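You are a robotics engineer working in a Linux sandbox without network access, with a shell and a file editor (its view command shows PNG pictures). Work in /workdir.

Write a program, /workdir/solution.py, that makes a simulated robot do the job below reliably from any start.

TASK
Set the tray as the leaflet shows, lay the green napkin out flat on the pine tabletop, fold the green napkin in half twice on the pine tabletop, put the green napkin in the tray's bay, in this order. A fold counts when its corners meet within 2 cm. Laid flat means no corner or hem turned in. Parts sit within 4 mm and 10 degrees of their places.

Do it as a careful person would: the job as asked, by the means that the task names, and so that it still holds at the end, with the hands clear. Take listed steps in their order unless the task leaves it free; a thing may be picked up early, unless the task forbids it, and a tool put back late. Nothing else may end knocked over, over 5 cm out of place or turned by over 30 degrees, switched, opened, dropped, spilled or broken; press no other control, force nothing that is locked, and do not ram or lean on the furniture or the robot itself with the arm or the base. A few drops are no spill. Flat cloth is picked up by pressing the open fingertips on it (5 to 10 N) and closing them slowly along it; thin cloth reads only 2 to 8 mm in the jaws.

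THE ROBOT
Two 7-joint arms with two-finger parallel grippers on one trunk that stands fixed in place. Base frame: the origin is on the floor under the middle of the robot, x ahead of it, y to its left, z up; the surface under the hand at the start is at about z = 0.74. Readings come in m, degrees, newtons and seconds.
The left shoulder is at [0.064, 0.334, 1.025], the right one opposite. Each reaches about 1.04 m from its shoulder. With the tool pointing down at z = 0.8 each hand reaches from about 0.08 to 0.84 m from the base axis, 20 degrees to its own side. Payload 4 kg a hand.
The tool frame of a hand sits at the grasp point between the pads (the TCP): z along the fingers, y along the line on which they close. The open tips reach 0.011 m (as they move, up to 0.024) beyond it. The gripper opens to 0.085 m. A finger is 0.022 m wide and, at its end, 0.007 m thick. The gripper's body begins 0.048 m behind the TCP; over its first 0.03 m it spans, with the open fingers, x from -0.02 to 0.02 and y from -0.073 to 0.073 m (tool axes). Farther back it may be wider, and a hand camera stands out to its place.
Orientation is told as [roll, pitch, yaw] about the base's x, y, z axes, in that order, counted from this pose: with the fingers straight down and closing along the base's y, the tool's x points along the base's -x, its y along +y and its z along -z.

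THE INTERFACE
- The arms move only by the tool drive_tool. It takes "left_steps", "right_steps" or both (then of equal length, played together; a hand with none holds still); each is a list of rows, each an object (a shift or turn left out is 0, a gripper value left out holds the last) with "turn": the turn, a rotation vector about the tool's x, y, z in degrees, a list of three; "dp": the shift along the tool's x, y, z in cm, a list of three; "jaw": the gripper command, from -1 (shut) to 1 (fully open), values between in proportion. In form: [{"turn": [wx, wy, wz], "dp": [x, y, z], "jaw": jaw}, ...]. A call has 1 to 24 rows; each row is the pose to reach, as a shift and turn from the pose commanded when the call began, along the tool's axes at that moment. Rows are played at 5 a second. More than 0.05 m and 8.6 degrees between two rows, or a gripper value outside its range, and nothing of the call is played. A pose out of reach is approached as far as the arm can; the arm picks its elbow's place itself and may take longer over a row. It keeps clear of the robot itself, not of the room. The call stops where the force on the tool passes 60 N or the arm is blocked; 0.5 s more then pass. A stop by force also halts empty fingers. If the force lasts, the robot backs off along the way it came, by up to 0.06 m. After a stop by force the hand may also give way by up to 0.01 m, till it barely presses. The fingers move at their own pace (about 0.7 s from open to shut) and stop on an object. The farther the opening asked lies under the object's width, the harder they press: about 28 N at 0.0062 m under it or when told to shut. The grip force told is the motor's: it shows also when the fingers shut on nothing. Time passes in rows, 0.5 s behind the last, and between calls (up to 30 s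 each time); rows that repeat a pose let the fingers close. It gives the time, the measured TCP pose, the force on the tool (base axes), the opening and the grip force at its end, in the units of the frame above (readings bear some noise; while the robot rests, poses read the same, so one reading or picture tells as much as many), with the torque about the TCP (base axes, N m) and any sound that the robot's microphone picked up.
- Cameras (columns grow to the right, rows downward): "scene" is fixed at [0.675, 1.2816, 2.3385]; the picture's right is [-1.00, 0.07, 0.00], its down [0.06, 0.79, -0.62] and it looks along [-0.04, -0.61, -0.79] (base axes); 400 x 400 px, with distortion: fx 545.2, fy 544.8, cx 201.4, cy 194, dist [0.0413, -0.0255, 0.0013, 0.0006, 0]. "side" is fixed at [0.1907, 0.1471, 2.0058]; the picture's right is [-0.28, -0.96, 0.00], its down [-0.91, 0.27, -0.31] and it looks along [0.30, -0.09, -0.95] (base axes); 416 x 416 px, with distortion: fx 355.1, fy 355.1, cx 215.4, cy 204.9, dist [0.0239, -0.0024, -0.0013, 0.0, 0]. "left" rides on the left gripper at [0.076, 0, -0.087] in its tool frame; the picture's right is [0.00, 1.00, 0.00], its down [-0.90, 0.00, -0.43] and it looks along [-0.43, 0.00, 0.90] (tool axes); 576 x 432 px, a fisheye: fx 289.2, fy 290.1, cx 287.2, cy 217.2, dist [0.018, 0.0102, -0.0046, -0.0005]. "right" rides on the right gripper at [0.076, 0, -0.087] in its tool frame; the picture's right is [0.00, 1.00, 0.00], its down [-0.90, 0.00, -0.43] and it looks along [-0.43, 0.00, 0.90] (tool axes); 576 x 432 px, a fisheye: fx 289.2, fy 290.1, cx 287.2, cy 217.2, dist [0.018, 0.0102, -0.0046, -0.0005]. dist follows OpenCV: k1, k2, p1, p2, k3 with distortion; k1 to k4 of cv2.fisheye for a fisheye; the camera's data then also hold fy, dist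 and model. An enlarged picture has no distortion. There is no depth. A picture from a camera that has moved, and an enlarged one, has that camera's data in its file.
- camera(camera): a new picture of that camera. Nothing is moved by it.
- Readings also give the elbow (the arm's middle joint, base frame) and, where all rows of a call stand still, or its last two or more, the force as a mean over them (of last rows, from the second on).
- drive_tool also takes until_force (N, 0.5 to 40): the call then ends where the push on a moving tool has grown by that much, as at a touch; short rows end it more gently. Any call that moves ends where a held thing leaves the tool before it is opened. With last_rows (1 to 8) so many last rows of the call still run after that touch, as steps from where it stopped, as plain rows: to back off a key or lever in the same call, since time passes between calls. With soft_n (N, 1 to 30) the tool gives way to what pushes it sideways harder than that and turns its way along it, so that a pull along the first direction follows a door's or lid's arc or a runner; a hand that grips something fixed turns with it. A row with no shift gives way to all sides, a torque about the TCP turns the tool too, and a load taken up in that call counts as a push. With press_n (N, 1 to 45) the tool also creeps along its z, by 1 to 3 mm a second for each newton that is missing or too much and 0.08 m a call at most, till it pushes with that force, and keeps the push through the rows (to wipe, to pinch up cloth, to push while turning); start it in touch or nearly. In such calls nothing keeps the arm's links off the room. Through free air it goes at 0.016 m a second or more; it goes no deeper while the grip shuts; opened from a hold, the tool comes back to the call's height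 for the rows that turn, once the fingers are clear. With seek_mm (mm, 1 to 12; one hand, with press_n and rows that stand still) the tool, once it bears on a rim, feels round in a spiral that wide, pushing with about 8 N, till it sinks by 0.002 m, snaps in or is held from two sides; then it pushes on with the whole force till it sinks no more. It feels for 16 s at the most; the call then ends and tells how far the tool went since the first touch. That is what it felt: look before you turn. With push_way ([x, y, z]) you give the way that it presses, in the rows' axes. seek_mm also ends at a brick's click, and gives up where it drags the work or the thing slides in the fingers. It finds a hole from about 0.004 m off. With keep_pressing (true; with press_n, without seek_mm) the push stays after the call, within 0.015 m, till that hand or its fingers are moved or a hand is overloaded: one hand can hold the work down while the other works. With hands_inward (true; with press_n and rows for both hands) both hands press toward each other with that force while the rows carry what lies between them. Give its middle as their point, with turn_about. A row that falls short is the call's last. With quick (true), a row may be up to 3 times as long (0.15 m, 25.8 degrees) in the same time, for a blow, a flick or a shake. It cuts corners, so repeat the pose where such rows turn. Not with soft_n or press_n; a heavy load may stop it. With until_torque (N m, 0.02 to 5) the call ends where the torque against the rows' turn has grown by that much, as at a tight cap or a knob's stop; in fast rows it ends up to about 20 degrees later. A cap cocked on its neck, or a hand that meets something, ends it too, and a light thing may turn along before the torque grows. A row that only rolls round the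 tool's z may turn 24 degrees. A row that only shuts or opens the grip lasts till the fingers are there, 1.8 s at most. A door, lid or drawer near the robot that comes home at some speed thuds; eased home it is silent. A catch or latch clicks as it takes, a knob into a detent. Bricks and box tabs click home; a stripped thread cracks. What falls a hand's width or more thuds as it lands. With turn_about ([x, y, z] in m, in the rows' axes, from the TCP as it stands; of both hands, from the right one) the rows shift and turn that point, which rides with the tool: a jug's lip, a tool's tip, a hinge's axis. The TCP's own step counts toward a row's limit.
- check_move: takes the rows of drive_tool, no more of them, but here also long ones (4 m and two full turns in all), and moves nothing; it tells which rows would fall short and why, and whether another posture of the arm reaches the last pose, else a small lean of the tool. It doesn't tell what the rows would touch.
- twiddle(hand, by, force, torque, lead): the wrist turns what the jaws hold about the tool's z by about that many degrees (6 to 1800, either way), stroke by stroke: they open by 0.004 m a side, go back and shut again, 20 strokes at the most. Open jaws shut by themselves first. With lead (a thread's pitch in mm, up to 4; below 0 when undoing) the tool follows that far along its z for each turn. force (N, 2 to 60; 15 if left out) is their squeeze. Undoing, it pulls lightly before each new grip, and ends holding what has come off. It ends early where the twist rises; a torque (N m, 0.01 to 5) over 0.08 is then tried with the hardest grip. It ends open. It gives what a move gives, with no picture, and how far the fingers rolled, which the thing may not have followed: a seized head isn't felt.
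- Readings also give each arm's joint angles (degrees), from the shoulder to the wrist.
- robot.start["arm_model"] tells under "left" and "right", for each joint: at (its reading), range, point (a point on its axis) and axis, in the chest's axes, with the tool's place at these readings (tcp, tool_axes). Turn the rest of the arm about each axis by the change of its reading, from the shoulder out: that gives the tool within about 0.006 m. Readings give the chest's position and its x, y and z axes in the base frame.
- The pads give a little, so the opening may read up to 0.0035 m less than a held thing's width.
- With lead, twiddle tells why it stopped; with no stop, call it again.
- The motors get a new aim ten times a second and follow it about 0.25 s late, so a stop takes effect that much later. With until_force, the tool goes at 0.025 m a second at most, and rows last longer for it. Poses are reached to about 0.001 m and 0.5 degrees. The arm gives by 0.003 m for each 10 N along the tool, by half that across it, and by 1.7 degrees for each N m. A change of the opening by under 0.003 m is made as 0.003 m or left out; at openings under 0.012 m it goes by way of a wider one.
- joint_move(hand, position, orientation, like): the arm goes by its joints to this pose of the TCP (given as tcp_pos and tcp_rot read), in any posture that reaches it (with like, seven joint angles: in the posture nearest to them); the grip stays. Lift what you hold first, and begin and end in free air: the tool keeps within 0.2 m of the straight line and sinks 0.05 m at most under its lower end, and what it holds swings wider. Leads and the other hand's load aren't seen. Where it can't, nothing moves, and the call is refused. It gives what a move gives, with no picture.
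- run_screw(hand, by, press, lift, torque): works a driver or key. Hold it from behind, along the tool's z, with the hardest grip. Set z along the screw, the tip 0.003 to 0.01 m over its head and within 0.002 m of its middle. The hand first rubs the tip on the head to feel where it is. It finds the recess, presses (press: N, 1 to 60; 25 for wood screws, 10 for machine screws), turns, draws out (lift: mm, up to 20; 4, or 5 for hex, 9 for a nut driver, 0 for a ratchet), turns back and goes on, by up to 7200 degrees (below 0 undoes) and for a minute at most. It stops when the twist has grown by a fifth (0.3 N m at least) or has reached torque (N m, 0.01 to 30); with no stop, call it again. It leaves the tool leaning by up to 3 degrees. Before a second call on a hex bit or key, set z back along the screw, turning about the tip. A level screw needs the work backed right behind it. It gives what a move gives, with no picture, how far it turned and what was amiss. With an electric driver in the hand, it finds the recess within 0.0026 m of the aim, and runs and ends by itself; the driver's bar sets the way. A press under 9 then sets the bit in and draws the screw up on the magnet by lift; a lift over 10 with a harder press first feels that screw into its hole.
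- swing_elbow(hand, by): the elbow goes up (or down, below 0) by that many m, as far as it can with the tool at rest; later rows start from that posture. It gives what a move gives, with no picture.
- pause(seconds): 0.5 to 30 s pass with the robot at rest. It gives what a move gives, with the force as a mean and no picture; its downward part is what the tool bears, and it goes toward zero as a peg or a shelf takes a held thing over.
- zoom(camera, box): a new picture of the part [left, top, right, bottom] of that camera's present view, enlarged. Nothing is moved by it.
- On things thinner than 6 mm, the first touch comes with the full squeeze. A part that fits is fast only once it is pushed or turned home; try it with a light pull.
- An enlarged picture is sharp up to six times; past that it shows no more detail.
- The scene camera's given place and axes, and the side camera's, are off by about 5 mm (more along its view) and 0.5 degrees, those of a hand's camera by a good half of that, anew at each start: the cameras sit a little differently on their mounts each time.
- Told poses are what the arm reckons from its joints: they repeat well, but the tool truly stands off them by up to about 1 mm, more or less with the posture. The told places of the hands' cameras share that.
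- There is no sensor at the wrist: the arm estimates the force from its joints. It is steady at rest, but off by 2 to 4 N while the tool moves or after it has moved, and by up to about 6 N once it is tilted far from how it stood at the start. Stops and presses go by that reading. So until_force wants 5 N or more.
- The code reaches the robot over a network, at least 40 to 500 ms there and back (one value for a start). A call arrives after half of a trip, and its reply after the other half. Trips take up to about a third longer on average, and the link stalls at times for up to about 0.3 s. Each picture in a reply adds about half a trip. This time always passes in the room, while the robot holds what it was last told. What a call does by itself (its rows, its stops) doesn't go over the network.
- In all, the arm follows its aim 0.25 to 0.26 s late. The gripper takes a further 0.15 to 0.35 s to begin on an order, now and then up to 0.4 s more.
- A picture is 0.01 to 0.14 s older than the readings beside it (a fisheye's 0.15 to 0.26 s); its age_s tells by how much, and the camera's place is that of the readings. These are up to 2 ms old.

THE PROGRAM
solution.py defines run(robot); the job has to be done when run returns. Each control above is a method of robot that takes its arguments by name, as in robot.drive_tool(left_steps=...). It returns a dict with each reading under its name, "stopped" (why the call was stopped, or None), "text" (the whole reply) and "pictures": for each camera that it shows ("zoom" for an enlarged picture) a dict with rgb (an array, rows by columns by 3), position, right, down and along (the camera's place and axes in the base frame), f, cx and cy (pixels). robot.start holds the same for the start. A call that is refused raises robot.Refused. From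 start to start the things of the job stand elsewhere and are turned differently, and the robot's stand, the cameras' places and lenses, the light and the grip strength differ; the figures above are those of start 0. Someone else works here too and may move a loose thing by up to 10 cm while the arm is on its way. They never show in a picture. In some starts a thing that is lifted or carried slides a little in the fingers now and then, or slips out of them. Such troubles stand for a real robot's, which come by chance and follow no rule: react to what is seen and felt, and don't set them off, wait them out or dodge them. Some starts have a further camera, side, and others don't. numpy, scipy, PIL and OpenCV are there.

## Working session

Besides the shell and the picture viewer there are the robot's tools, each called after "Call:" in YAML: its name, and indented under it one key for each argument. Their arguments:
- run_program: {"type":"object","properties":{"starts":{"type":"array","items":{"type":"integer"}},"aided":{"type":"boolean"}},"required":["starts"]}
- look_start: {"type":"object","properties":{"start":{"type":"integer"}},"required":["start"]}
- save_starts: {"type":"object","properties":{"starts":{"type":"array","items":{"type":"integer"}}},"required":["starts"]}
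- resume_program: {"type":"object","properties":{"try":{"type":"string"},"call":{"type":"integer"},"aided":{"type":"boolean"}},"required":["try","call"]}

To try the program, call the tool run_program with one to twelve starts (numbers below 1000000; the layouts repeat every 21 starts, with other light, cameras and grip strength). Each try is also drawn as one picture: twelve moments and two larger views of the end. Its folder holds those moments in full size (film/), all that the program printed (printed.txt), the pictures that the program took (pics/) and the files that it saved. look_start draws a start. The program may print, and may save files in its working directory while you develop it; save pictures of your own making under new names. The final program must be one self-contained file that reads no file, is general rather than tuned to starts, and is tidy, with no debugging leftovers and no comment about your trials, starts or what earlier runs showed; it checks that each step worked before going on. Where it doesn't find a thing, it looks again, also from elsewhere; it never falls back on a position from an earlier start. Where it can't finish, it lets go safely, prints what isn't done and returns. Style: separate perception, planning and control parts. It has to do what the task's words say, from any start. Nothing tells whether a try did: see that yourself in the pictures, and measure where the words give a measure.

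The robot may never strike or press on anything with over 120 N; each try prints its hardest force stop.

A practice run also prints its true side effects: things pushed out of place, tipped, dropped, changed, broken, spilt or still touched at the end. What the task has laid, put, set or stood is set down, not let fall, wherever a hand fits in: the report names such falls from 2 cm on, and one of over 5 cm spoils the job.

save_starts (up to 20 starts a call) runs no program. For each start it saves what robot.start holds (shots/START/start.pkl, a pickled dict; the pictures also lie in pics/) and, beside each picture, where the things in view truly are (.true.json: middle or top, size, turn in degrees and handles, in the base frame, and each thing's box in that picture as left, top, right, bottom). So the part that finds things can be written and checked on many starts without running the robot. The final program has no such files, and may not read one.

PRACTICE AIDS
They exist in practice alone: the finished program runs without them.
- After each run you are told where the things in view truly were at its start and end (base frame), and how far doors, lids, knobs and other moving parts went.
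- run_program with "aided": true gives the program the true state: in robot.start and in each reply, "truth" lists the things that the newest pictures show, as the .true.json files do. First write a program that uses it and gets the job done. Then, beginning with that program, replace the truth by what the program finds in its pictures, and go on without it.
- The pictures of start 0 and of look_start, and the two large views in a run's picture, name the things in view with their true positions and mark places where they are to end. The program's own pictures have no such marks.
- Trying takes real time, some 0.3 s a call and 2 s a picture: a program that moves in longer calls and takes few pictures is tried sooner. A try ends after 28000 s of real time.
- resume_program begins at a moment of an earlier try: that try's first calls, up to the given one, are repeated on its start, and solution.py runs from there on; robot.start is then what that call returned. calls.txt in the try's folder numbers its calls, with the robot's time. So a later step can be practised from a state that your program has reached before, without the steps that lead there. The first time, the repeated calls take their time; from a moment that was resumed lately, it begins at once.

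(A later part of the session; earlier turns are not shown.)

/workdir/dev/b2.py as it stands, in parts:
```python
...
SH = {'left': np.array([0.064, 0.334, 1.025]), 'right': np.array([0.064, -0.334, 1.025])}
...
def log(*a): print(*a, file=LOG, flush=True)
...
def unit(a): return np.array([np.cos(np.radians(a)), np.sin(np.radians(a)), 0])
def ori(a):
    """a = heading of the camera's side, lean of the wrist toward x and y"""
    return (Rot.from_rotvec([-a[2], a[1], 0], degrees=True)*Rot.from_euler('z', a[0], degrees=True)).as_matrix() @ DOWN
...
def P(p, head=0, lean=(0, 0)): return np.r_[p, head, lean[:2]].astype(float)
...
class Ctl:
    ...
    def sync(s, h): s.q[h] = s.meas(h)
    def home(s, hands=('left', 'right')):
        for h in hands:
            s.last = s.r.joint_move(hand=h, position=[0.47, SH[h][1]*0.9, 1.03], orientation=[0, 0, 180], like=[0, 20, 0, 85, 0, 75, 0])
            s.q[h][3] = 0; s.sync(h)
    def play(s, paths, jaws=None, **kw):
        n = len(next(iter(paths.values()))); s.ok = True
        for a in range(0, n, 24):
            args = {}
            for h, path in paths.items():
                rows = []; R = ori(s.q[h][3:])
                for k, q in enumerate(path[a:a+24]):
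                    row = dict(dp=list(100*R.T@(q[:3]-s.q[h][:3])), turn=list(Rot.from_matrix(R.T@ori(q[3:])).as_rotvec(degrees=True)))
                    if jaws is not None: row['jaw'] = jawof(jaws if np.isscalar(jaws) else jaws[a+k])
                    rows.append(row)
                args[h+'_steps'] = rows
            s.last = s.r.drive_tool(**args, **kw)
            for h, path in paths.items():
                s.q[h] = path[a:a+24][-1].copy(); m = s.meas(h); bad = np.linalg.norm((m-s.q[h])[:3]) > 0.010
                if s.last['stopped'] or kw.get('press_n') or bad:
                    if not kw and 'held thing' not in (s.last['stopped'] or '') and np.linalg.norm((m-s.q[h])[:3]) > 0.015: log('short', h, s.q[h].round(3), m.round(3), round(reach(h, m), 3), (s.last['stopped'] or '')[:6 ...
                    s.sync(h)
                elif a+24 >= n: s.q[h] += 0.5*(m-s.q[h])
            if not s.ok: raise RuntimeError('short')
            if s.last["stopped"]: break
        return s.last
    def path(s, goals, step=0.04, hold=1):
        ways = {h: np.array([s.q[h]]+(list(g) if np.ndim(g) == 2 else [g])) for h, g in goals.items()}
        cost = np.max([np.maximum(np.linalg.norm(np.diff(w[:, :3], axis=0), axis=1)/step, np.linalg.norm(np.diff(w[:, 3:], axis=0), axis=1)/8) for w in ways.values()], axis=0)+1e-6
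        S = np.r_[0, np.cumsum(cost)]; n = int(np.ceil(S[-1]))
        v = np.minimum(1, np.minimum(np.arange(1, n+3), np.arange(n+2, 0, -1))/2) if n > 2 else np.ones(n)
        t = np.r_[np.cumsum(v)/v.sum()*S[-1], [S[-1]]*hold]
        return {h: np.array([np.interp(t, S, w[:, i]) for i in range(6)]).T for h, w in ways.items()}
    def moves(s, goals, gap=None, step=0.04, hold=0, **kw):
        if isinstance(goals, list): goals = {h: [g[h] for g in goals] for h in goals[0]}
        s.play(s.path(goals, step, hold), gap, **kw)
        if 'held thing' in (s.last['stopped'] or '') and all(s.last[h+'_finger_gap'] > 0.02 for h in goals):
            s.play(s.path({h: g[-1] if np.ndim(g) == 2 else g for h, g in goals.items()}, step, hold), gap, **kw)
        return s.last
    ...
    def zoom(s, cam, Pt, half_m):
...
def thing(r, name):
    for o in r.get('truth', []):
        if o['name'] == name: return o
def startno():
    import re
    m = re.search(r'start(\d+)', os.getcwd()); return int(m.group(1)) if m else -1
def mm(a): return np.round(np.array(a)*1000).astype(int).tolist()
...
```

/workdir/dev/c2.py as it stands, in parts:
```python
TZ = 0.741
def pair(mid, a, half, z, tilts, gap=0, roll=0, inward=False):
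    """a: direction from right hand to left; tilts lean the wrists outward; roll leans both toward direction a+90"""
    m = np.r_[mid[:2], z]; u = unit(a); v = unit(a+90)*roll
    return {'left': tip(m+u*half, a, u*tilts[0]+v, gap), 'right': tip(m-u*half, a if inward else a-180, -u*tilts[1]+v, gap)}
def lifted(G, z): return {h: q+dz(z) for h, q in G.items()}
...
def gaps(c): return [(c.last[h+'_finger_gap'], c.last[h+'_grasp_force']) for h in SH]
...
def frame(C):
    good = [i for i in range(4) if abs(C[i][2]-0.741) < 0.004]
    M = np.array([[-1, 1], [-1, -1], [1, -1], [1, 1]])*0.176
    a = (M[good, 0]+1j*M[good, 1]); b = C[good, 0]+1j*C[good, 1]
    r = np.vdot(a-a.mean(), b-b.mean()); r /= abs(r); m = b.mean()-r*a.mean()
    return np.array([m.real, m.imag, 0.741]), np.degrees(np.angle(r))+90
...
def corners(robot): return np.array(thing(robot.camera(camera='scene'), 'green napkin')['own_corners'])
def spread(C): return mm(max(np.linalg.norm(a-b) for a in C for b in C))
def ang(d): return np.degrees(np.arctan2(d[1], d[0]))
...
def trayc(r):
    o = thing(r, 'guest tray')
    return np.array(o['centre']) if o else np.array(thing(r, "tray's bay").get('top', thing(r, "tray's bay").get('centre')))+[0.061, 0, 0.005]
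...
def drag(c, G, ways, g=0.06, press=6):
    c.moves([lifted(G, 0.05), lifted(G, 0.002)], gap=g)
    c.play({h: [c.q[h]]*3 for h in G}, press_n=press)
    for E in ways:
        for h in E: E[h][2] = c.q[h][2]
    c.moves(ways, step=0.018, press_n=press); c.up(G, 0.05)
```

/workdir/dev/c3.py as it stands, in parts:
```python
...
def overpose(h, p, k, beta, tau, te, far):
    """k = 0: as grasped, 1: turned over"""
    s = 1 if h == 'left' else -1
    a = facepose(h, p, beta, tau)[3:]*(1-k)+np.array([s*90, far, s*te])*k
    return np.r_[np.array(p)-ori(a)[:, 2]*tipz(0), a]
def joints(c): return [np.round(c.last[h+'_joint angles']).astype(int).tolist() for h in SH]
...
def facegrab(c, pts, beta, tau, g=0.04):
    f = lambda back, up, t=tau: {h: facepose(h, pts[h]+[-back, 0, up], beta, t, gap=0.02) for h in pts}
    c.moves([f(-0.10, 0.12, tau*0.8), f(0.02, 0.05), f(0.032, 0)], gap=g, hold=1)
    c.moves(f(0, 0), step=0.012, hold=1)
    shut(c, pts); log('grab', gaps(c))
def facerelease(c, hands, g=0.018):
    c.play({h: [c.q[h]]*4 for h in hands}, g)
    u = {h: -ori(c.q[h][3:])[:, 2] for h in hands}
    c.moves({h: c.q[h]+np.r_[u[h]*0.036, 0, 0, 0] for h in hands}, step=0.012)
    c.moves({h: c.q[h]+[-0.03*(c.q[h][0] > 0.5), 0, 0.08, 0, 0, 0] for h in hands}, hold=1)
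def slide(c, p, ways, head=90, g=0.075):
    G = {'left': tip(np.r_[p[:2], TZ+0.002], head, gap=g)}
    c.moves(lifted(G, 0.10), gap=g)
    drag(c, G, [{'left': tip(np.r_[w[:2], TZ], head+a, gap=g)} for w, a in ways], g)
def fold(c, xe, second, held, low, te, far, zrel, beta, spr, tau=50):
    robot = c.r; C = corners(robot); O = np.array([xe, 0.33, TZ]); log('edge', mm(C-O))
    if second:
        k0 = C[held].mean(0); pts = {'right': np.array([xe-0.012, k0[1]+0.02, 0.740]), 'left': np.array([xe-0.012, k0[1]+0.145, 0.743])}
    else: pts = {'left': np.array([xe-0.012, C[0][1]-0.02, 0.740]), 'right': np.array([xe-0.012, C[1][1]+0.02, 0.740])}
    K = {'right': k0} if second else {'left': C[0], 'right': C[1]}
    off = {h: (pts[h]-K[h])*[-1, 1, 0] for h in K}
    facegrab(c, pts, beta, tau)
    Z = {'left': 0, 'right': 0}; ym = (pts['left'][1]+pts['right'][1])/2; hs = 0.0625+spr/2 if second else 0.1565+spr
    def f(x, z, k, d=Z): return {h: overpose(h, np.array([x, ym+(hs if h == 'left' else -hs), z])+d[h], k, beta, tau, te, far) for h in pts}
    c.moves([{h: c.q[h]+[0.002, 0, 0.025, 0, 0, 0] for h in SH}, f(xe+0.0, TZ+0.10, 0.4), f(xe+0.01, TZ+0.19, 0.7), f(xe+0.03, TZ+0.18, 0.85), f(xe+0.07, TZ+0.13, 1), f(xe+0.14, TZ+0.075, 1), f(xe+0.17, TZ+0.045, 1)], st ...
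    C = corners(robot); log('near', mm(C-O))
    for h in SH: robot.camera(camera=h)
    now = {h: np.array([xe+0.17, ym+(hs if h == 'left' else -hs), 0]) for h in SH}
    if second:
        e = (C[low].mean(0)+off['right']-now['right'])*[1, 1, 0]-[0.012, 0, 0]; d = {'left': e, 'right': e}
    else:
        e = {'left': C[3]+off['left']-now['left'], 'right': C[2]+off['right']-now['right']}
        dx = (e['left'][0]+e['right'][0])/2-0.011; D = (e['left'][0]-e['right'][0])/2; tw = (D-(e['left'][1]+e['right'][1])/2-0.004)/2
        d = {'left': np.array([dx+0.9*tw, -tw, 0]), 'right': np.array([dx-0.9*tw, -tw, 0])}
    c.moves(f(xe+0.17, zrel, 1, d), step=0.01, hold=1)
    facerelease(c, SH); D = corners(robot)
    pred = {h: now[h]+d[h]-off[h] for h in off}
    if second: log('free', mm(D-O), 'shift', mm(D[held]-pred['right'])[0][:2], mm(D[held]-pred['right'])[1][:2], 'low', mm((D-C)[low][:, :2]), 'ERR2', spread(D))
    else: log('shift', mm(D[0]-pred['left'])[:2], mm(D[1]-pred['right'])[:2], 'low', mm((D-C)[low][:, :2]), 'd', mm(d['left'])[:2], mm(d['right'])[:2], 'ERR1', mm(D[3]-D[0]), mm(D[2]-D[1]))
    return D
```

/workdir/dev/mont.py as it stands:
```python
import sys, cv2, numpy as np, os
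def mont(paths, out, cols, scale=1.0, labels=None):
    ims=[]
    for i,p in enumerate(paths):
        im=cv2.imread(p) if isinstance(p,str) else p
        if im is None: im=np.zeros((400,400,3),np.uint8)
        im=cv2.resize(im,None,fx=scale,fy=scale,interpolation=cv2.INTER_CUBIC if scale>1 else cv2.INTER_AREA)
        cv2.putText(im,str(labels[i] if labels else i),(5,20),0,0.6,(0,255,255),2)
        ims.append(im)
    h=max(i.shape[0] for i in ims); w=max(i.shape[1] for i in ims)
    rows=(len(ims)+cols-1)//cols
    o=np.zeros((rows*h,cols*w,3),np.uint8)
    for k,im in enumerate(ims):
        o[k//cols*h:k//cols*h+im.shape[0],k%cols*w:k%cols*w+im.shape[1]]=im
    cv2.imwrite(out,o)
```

View /workdir/dev/a.png

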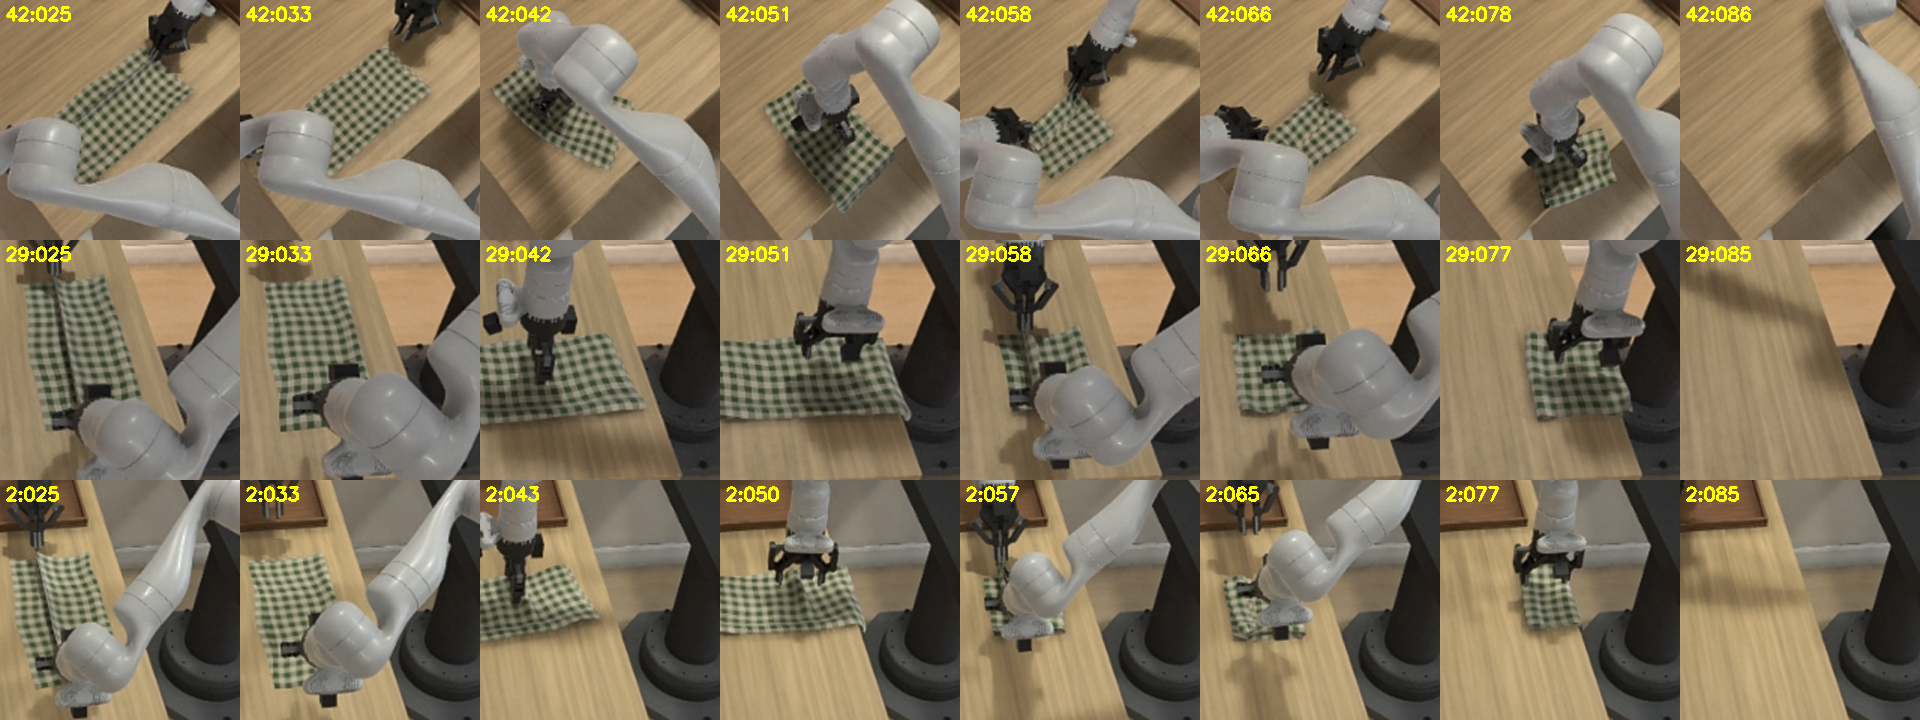

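```bash
cd /workdir && sed -n 33,54p runs/024_start42/calls.txt | cut -c1-220; for d in runs/023_*; do echo == $d; grep -E "edge|near|free" $d/log.txt | tail -3| cut -c1-200; done; python3 - <<'E'
import sys,glob,cv2,json,os; sys.path.insert(0,'dev')
import numpy as np
from mont import mont
ims=[];lab=[]
for s,ks in ((42,(42,51)),(35,(42,51)),(2,(43,50))):
    fs=[f for f in sorted(glob.glob(f'runs/024_start{s}/pics/*scene.png'))][5:7]
    for f in fs:
        im=cv2.imread(f); j=json.load(open(f[:-4]+'.json'))
        p=np.array([0.52,0.3,0.74])-j['position']; u=j['cx']+j['f']*p@j['right']/(p@j['along']); v=j['cy']+j['f']*p@j['down']/(p@j['along'])
        u,v=int(u),int(v); c=im[max(v-100,0):v+100,max(u-100,0):u+100]
        ims.append(cv2.resize(c,(500,500),interpolation=cv2.INTER_CUBIC)); lab.append(f'{s}:'+os.path.basename(f)[:3])
mont(ims,'dev/a.png',3,labels=lab)
E
```

```text
33 76.0 s drive_tool
34 77.7 s drive_tool
35 79.1 s drive_tool
36 81.8 s drive_tool
37 83.0 s drive_tool
38 84.0 s drive_tool
39 84.2 s camera
40 90.5 s drive_tool
41 92.5 s drive_tool
42 94.4 s drive_tool
43 100.0 s drive_tool
44 100.2 s camera
45 100.6 s camera
46 101.0 s camera
47 103.3 s drive_tool
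48 106.2 s drive_tool
49 108.2 s drive_tool
50 110.2 s drive_tool
51 110.4 s camera
52 113.7 s drive_tool
53 119.2 s drive_tool
54 120.2 s drive_tool
== runs/023_start12
near [[229, 163, 57], [261, 166, 5], [277, 159, 0], [228, 157, 54]] moved [[0, 0], [0, 0]] [[-43, 56, -9, 79, -24, 72, -40], [45, 66, -4, 54, -38, 37, -110]]
free [[288, 156, 4], [266, 164, 4], [280, 156, 0], [280, 142, 3]] shift [23, -7] [15, -21] low [[5, -2], [3, -3]] ERR2 26
edge3 [[-26, 181, 4], [-34, 159, 0], [-25, 173, -5], [-14, 172, 4]] 24
== runs/023_start2
edge [[-27, 217, -4], [-28, -136, -10], [315, -144, 0], [319, 210, 0]]
near [[231, 207, 54], [231, -121, 47], [270, -146, 0], [273, 207, 0]] moved [[0, 0], [0, 0]] [[-34, 80, 1, 21, -32, 101, -56], [26, 72, -12, 41, -29, 52, -103]]
== runs/023_start29
edge [[-28, 145, -5], [-26, -206, -6], [319, -211, 1], [320, 138, 0]]
near [[239, 135, 54], [241, -200, 56], [278, -210, 1], [272, 138, 0]] moved [[-1, 0], [0, 0]] [[-27, 78, 2, 27, -28, 107, -62], [14, 75, -32, 40, -11, 66, -108]]
== runs/023_start31
near [[240, 162, 56], [271, 170, 1], [280, 164, 0], [238, 153, 55]] moved [[1, 0], [0, -1]] [[-31, 64, 5, 60, -26, 92, -48], [40, 80, -14, 24, -27, 65, -121]]
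free [[284, 169, 2], [272, 169, 1], [280, 163, 0], [280, 159, 2]] shift [12, 2] [8, -8] low [[1, -1], [0, -1]] ERR2 13
edge3 [[-32, 176, -4], [-30, 164, -5], [-25, 173, -5], [-22, 171, 0]] 12
== runs/023_start42
edge [[-27, 196, -4], [-27, -157, -6], [320, -165, 0], [322, 188, 0]]
near [[242, 185, 57], [242, -147, 56], [281, -165, 0], [273, 189, 0]] moved [[-1, 0], [0, 0]] [[-30, 68, 2, 45, -19, 96, -56], [22, 74, -32, 40, -4, 67, -120]]
edge [[-28, 136, -2], [312, 140, 0], [328, 126, 0], [-22, 126, -2]]
== runs/023_start56
edge [[-29, 146, -5], [-25, -207, -5], [323, -209, 0], [317, 145, 0]]
near [[237, 133, 57], [238, -198, 58], [276, -211, 0], [270, 142, 0]] moved [[0, 0], [0, 0]] [[-24, 71, 4, 37, -24, 99, -62], [20, 75, -22, 33, -13, 74, -113]]
```

View /workdir/dev/a.png

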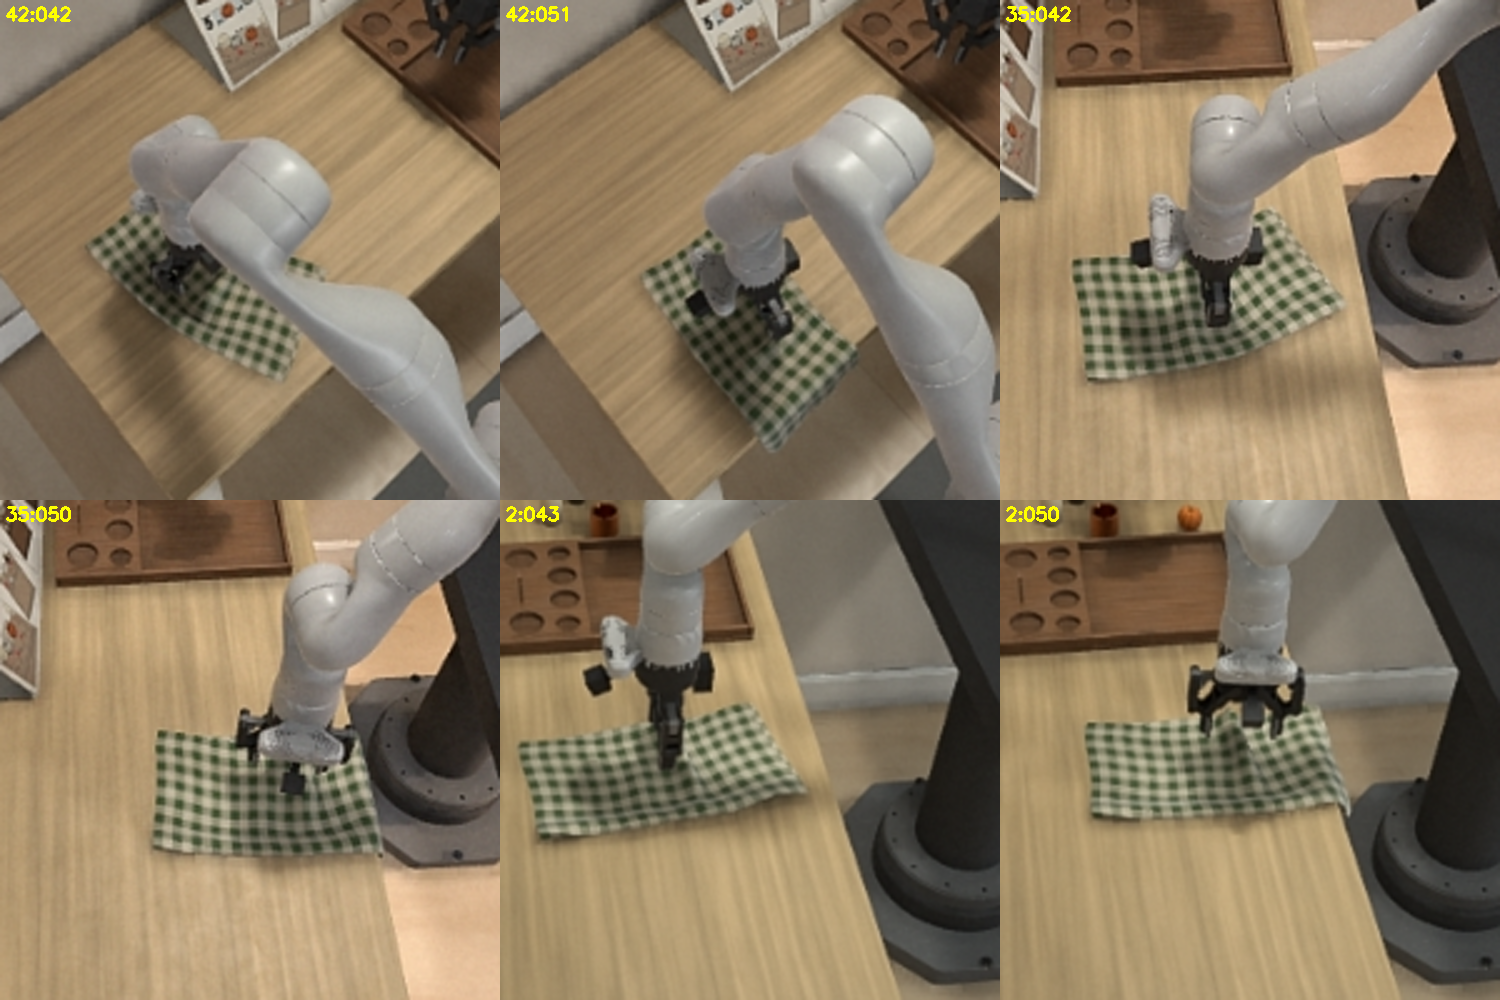

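```bash
cd /workdir
python3 - <<'E'
s=open('dev/c3.py').read()
s=s[:s.index('def fold(')]
s+='''
REC = []
def rec(c, cam, tag, Pt=None, half=0.05):
    r = c.r.camera(camera=cam) if Pt is None else c.zoom(cam, Pt, half)
    pic = r['pictures'][cam if Pt is None else 'zoom']; n = thing(r, 'green napkin')
    REC.append((tag, cam, pic, n and np.array(n['own_corners']), {k: v for k, v in c.last.items() if k not in ('pictures', 'truth')}))
    pickle.dump(REC, open('rec.pkl', 'wb'))
    return np.array(n['own_corners']) if n else corners(c.r)
def view(c, x, y, z, tag, other=None):
    g = {'left': P([x, y, z], 0)}
    if other is not None: g['right'] = other
    c.moves(g, gap=0.085, hold=1); return rec(c, 'left', tag)
def reset(c, h, q):
    d = q[:3]-0.31*ori(q[3:])[:, 2]-SH[h]; az = ang(d)
    R = ori(q[3:])@np.diag([-1., 1., -1.])
    c.last = c.r.joint_move(hand=h, position=list(q[:3]), orientation=list(Rot.from_matrix(R).as_euler('xyz', degrees=True)), like=[-az, 35, 0, 75, 0, 70, q[3]-az])
    c.q[h][3] = q[3]; c.sync(h); log('reset', h, round(az), q[3], joints(c))
def fold(c, xe, second, C, held, low, te, far, zrel, beta, spr, tau=50):
    robot = c.r; O = np.array([xe, 0.33, TZ]); log('edge', mm(C-O))
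    if second:
        k0 = C[held].mean(0); pts = {'left': np.array([xe-0.012, k0[1]-0.02, 0.740]), 'right': np.array([xe-0.012, k0[1]-0.145, 0.743])}
    else: pts = {'left': np.array([xe-0.012, C[0][1]-0.02, 0.740]), 'right': np.array([xe-0.012, C[1][1]+0.02, 0.740])}
    K = {'left': k0} if second else {'left': C[0], 'right': C[1]}
    off = {h: (pts[h]-K[h])*[-1, 1, 0] for h in K}
    facegrab(c, pts, beta, tau)
    Z = {'left': 0, 'right': 0}; ym = (pts['left'][1]+pts['right'][1])/2; hs = 0.0625+0.001 if second else (pts['left'][1]-pts['right'][1])/2+spr
    def f(x, z, k, d=Z): return {h: overpose(h, np.array([x, ym+(hs if h == 'left' else -hs), z])+d[h], k, beta, tau, te, far) for h in pts}
    c.moves([{h: c.q[h]+[0.002, 0, 0.025, 0, 0, 0] for h in SH}, f(xe+0.0, TZ+0.10, 0.4), f(xe+0.01, TZ+0.19, 0.7), f(xe+0.03, TZ+0.18, 0.85), f(xe+0.07, TZ+0.13, 1), f(xe+0.14, TZ+0.075, 1), f(xe+0.17, TZ+0.045, 1)], step=0.02, hold=1)
    for h in SH: C = rec(c, h, 'near%d' % (1+second))
    log('near', mm(C-O), [c.last[h+'_force'][1] for h in SH])
    now = {h: np.array([xe+0.17, ym+(hs if h == 'left' else -hs), 0]) for h in SH}
    if second:
        e = (C[low].mean(0)+off['left']-now['left'])*[1, 1, 0]-[0.014, -0.005, 0]; d = {'left': e, 'right': e}
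    else:
        e = {'left': C[3]+off['left']-now['left'], 'right': C[2]+off['right']-now['right']}
        dx = (e['left'][0]+e['right'][0])/2-0.013; D = (e['left'][0]-e['right'][0])/2; tw = (D-(e['left'][1]+e['right'][1])/2-0.004)/2
        d = {'left': np.array([dx+0.9*tw-0.001, -tw-0.002, 0]), 'right': np.array([dx-0.9*tw+0.001, -tw-0.002, 0])}
    c.moves(f(xe+0.17, zrel, 1, d), step=0.01, hold=1)
    for h in SH: E = rec(c, h, 'down%d' % (1+second))
    facerelease(c, SH)
    for h in SH: D = rec(c, h, 'free%d' % (1+second))
    pred = {h: now[h]+d[h]-off[h] for h in off}
    if second: log('down', mm(E[held]-pred['left']), 'free', mm(D-O), 'shift', mm(D[held]-pred['left'])[0][:2], mm(D[held]-pred['left'])[1][:2], 'low', mm((D-C)[low][:, :2]), 'ERR2', spread(D))
    else: log('shift', mm(D[0]-pred['left'])[:2], mm(D[1]-pred['right'])[:2], 'low', mm((D-C)[low][:, :2]), 'ERR1', mm(D[3]-D[0]), mm(D[2]-D[1]))
    return D
'''
open('dev/c3.py','w').write(s)
b=open('dev/b2.py').read().replace("(s.last['stopped'] or '')[:60], s.last[h+'_joint angles']","(s.last['stopped'] or '')[:160], s.last[h+'_joint angles']")
open('dev/b2.py','w').write(b)
E
cat > dev/m.py <<'E'
def main(robot):
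    c = Ctl(robot); v = startno(); var = v//21
    C = np.array(thing(robot.start, 'green napkin')['own_corners']); t = trayc(robot.start); xe = t[0]-0.215; ov = 0.03
    te = 37; beta = 56 if xe < 0.3 else 50; spr = [0.005, 0.003][var % 2]
    log('start', v, 'xe', xe, beta, spr); c.home(); yc = max(0.35 if xe < 0.35 else 0.3, t[1]+0.39); O = np.array([xe, 0.33, TZ])
    t0 = (5, 20); pr = lambda x, y, a: pair([x, y], a, 0.12, TZ, t0, 0.06)
    park = P([xe+0.14, -0.10, 0.95], -60, (0, -15))
    for k in range(3):
        m, a = frame(C)
        C = view(c, m[0], m[1], 1.10, 'flat%d' % k, park)
        if k and abs(a-90) < 3 and abs(m[1]-yc) < 0.015: break
        G = pr(m[0], m[1], a); c.moves(lifted(G, 0.10), gap=0.06)
        drag(c, G, [pr(max(m[0], xe+0.2), m[1]+np.clip(yc-m[1], -0.02, 0.06), a), pr(xe+0.2, yc, 90)])
        C = corners(robot)
    a = ang(C[0]-C[1]); m = (C[0]+C[1])/2+unit(a-90)*0.13; G = pr(m[0], m[1], a); c.moves(lifted(G, 0.10), gap=0.06)
    drag(c, G, [pr(xe+0.13-ov, yc, 90)])
    c.moves({'left': P([xe+0.06, yc+0.17, 0.90], 45), 'right': P([xe+0.06, yc-0.19, 0.90], -45, (0, -15))}, gap=0.085, hold=1)
    for h in SH: C = rec(c, h, 'edge1')
    C = fold(c, xe, False, C, [0, 1], [3, 2], te, 0, 0.753, beta, spr)
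    C = view(c, xe+0.15, yc, 1.0, 'fold1', park)
    A, B = (C[0]+C[3])/2, (C[1]+C[2])/2; a = ang(A-B); m = (A+B)/2-unit(a-90)*0.08; y2 = np.interp(xe, [0.28, 0.43], [0.42, 0.35]); ym = max(y2-0.08, t[1]+0.325)
    slide(c, m, [(np.array([xe+0.16, ym]), 0), (np.array([xe+0.20, ym]), 30), (np.array([xe+0.21, ym+0.01]), 60), (np.array([xe+0.21, ym+0.025]), 180-a), (np.array([xe+0.2, y2]), 180-a)], a-90)
    C = view(c, xe+0.19, y2, 1.08, 'twist1'); log('twisted', mm(C-O))
    A, B = (C[0]+C[3])/2, (C[1]+C[2])/2; a = ang(B-A); m = A+unit(a)*0.11+unit(a-90)*0.08
    slide(c, m, [(m, -a), (np.array([xe-ov+0.11, m[1]]), -a)], 0)
    C = view(c, xe+0.08, y2+0.03, 0.95, 'edge2')
    reset(c, 'right', park)
    C = fold(c, xe, True, C, [0, 3], [1, 2], te, 0, 0.757, beta, spr)
    C = view(c, xe+0.13, y2, 0.98, 'fold2', park)
    o = C.mean(0); m = o+[-0.078, -0.078, 0]; tw = 90 if var % 4 < 2 else 180
    slide(c, m, [(np.array([xe+0.14, y2]), 0), (np.array([xe+0.14, y2]), tw), (np.array([xe-ov+0.078, y2]), tw)], -tw/2)
    C = view(c, xe+0.08, y2, 0.95, 'edge3'); o = C.mean(0); log('edge3', tw, mm(C-O), spread(C))
    if abs(o[0]-xe+ov) > 0.012: return
    reset(c, 'right', park)
    if tw == 90: pts = {'left': np.array([xe-0.012, o[1]-0.02, 0.741]), 'right': np.array([xe-0.012, o[1]-0.13, 0.746])}
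    else: pts = {'right': np.array([xe-0.012, o[1]+0.02, 0.741]), 'left': np.array([xe-0.012, o[1]+0.13, 0.746])}
    bay = t-[0.061, 0, 0]
    facegrab(c, pts, beta, 50, 0.05); ym = (pts['left'][1]+pts['right'][1])/2
    def f(x, y, z, k=1, far=0): return {h: overpose(h, np.array([x, y+(0.055 if h == 'left' else -0.055), z]), k, beta, 50, 35, far) for h in pts}
    x1 = bay[0]-0.056; x0 = bay[0]+0.07
    c.moves([{h: c.q[h]+[0.002, 0, 0.025, 0, 0, 0] for h in SH}, f(xe+0.04, ym, 0.86, 0.5), f(xe+0.15, ym-0.02, 0.95), f(xe+0.17, bay[1]+0.05, 0.95), f(x0, bay[1], 0.95), f(x0, bay[1], 0.915)], step=0.025, hold=3)
    C = corners(robot); log('hang3', spread(C), gaps(c), joints(c))
    c.moves([f(x0+(x1-x0)*k, bay[1], 0.766+(0.905-0.766)*(1-k**1.25), 1, 0) for k in np.linspace(0, 1, 9)], step=0.016, hold=1)
    facerelease(c, SH, 0.022); c.moves({'right': P([xe+0.12, t[1]-0.15, 1.0], -90), 'left': P([xe+0.12, 0.3, 1.0], 90)}); c.moves({'right': P(np.r_[bay[:2], 1.0], 0, (0, 0))}, gap=0.085)
    C = rec(c, 'right', 'bay'); log('END', mm(C-bay), spread(C), thing(robot.camera(camera='scene'), 'green napkin')['top_z'])
E
grep -h "joint angles" -r start0/*.txt 2>/dev/null | head -2; cat dev/b2.py dev/c2.py dev/c3.py dev/m.py > solution.py; python3 -c "import ast;ast.parse(open('solution.py').read())"; python3 - <<'E'
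import pickle,numpy as np
s=pickle.load(open('/workdir/shots/0/start.pkl','rb'))
for h in ('left','right'):
    m=s['arm_model'][h]; print(h, m)
E
```

```text
left {'at': [41.47, 21.52, -4.41, 90.48, 1.76, 68.03, 133.76], 'range': [[-175.0, 175.0], [-126.0, 126.0], [-175.0, 175.0], [2.0, 145.0], [-175.0, 175.0], [-117.0, 117.0], [-175.0, 175.0]], 'point': [[0.06, 0.33, -0.1284], [0.0636, 0.334, 0.0], [0.1256, 0.2877, 0.1957], [0.1789, 0.2322, 0.3916], [0.3081, 0.0881, 0.314], [0.3759, 0.017, 0.2744], [0.3759, 0.0168, 0.107]], 'axis': [[0.0, 0.0, -1.0], [0.6622, 0.7493, 0.0], [0.2748, -0.2429, 0.9303], [0.7139, 0.6997, -0.0282], [0.6418, -0.6699, -0.3734], [0.7222, 0.6917, 0.0003], [0.0008, -0.0004, -1.0]], 'slides': [False, False, False, False, False, False, False], 'tcp': [0.3761, 0.0167, -0.0351], 'tool_axes': [[-1.0, -0.0001, -0.0008], [-0.0001, 1.0, -0.0004], [0.0008, -0.0004, -1.0]]}
right {'at': [28.91, 24.93, 53.27, 88.91, -20.25, 76.45, -153.41], 'range': [[-175.0, 175.0], [-126.0, 126.0], [-175.0, 175.0], [2.0, 145.0], [-175.0, 175.0], [-117.0, 117.0], [-175.0, 175.0]], 'point': [[0.06, -0.33, -0.1284], [0.0626, -0.3347, 0.0], [0.1433, -0.2974, 0.1908], [0.2231, -0.249, 0.3794], [0.4065, -0.3342, 0.3283], [0.4986, -0.3801, 0.3034], [0.4985, -0.3801, 0.136]], 'axis': [[0.0, 0.0, 1.0], [-0.4835, 0.8754, 0.0], [-0.3689, -0.2038, -0.9068], [0.3471, 0.8749, -0.3378], [-0.8691, 0.4354, 0.2348], [0.4476, 0.8942, -0.0014], [0.0011, 0.001, 1.0]], 'slides': [False, False, False, False, False, False, False], 'tcp': [0.4984, -0.3803, -0.0061], 'tool_axes': [[-1.0, 0.0001, 0.0011], [0.0001, 1.0, -0.001], [-0.0011, -0.001, -1.0]]}
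```

```bash
cd /workdir && python3 - <<'E'
s=open('dev/c3.py').read()
s=s.replace("like=[-az, 35, 0, 75, 0, 70, q[3]-az])","like=[az*sg, 35, 0, 75, 0, 70, (q[3]-az)*sg])").replace("az = ang(d)\n","az = ang(d); sg = 1 if h == 'right' else -1\n")
open('dev/c3.py','w').write(s)
s=open('dev/m.py').read()
s=s.replace("180-a)], a-90)","180-a)], a-180 if var % 2 else a-90)")
open('dev/m.py','w').write(s)
E
cat dev/b2.py dev/c2.py dev/c3.py dev/m.py > solution.py
```

```text
(no output)
```

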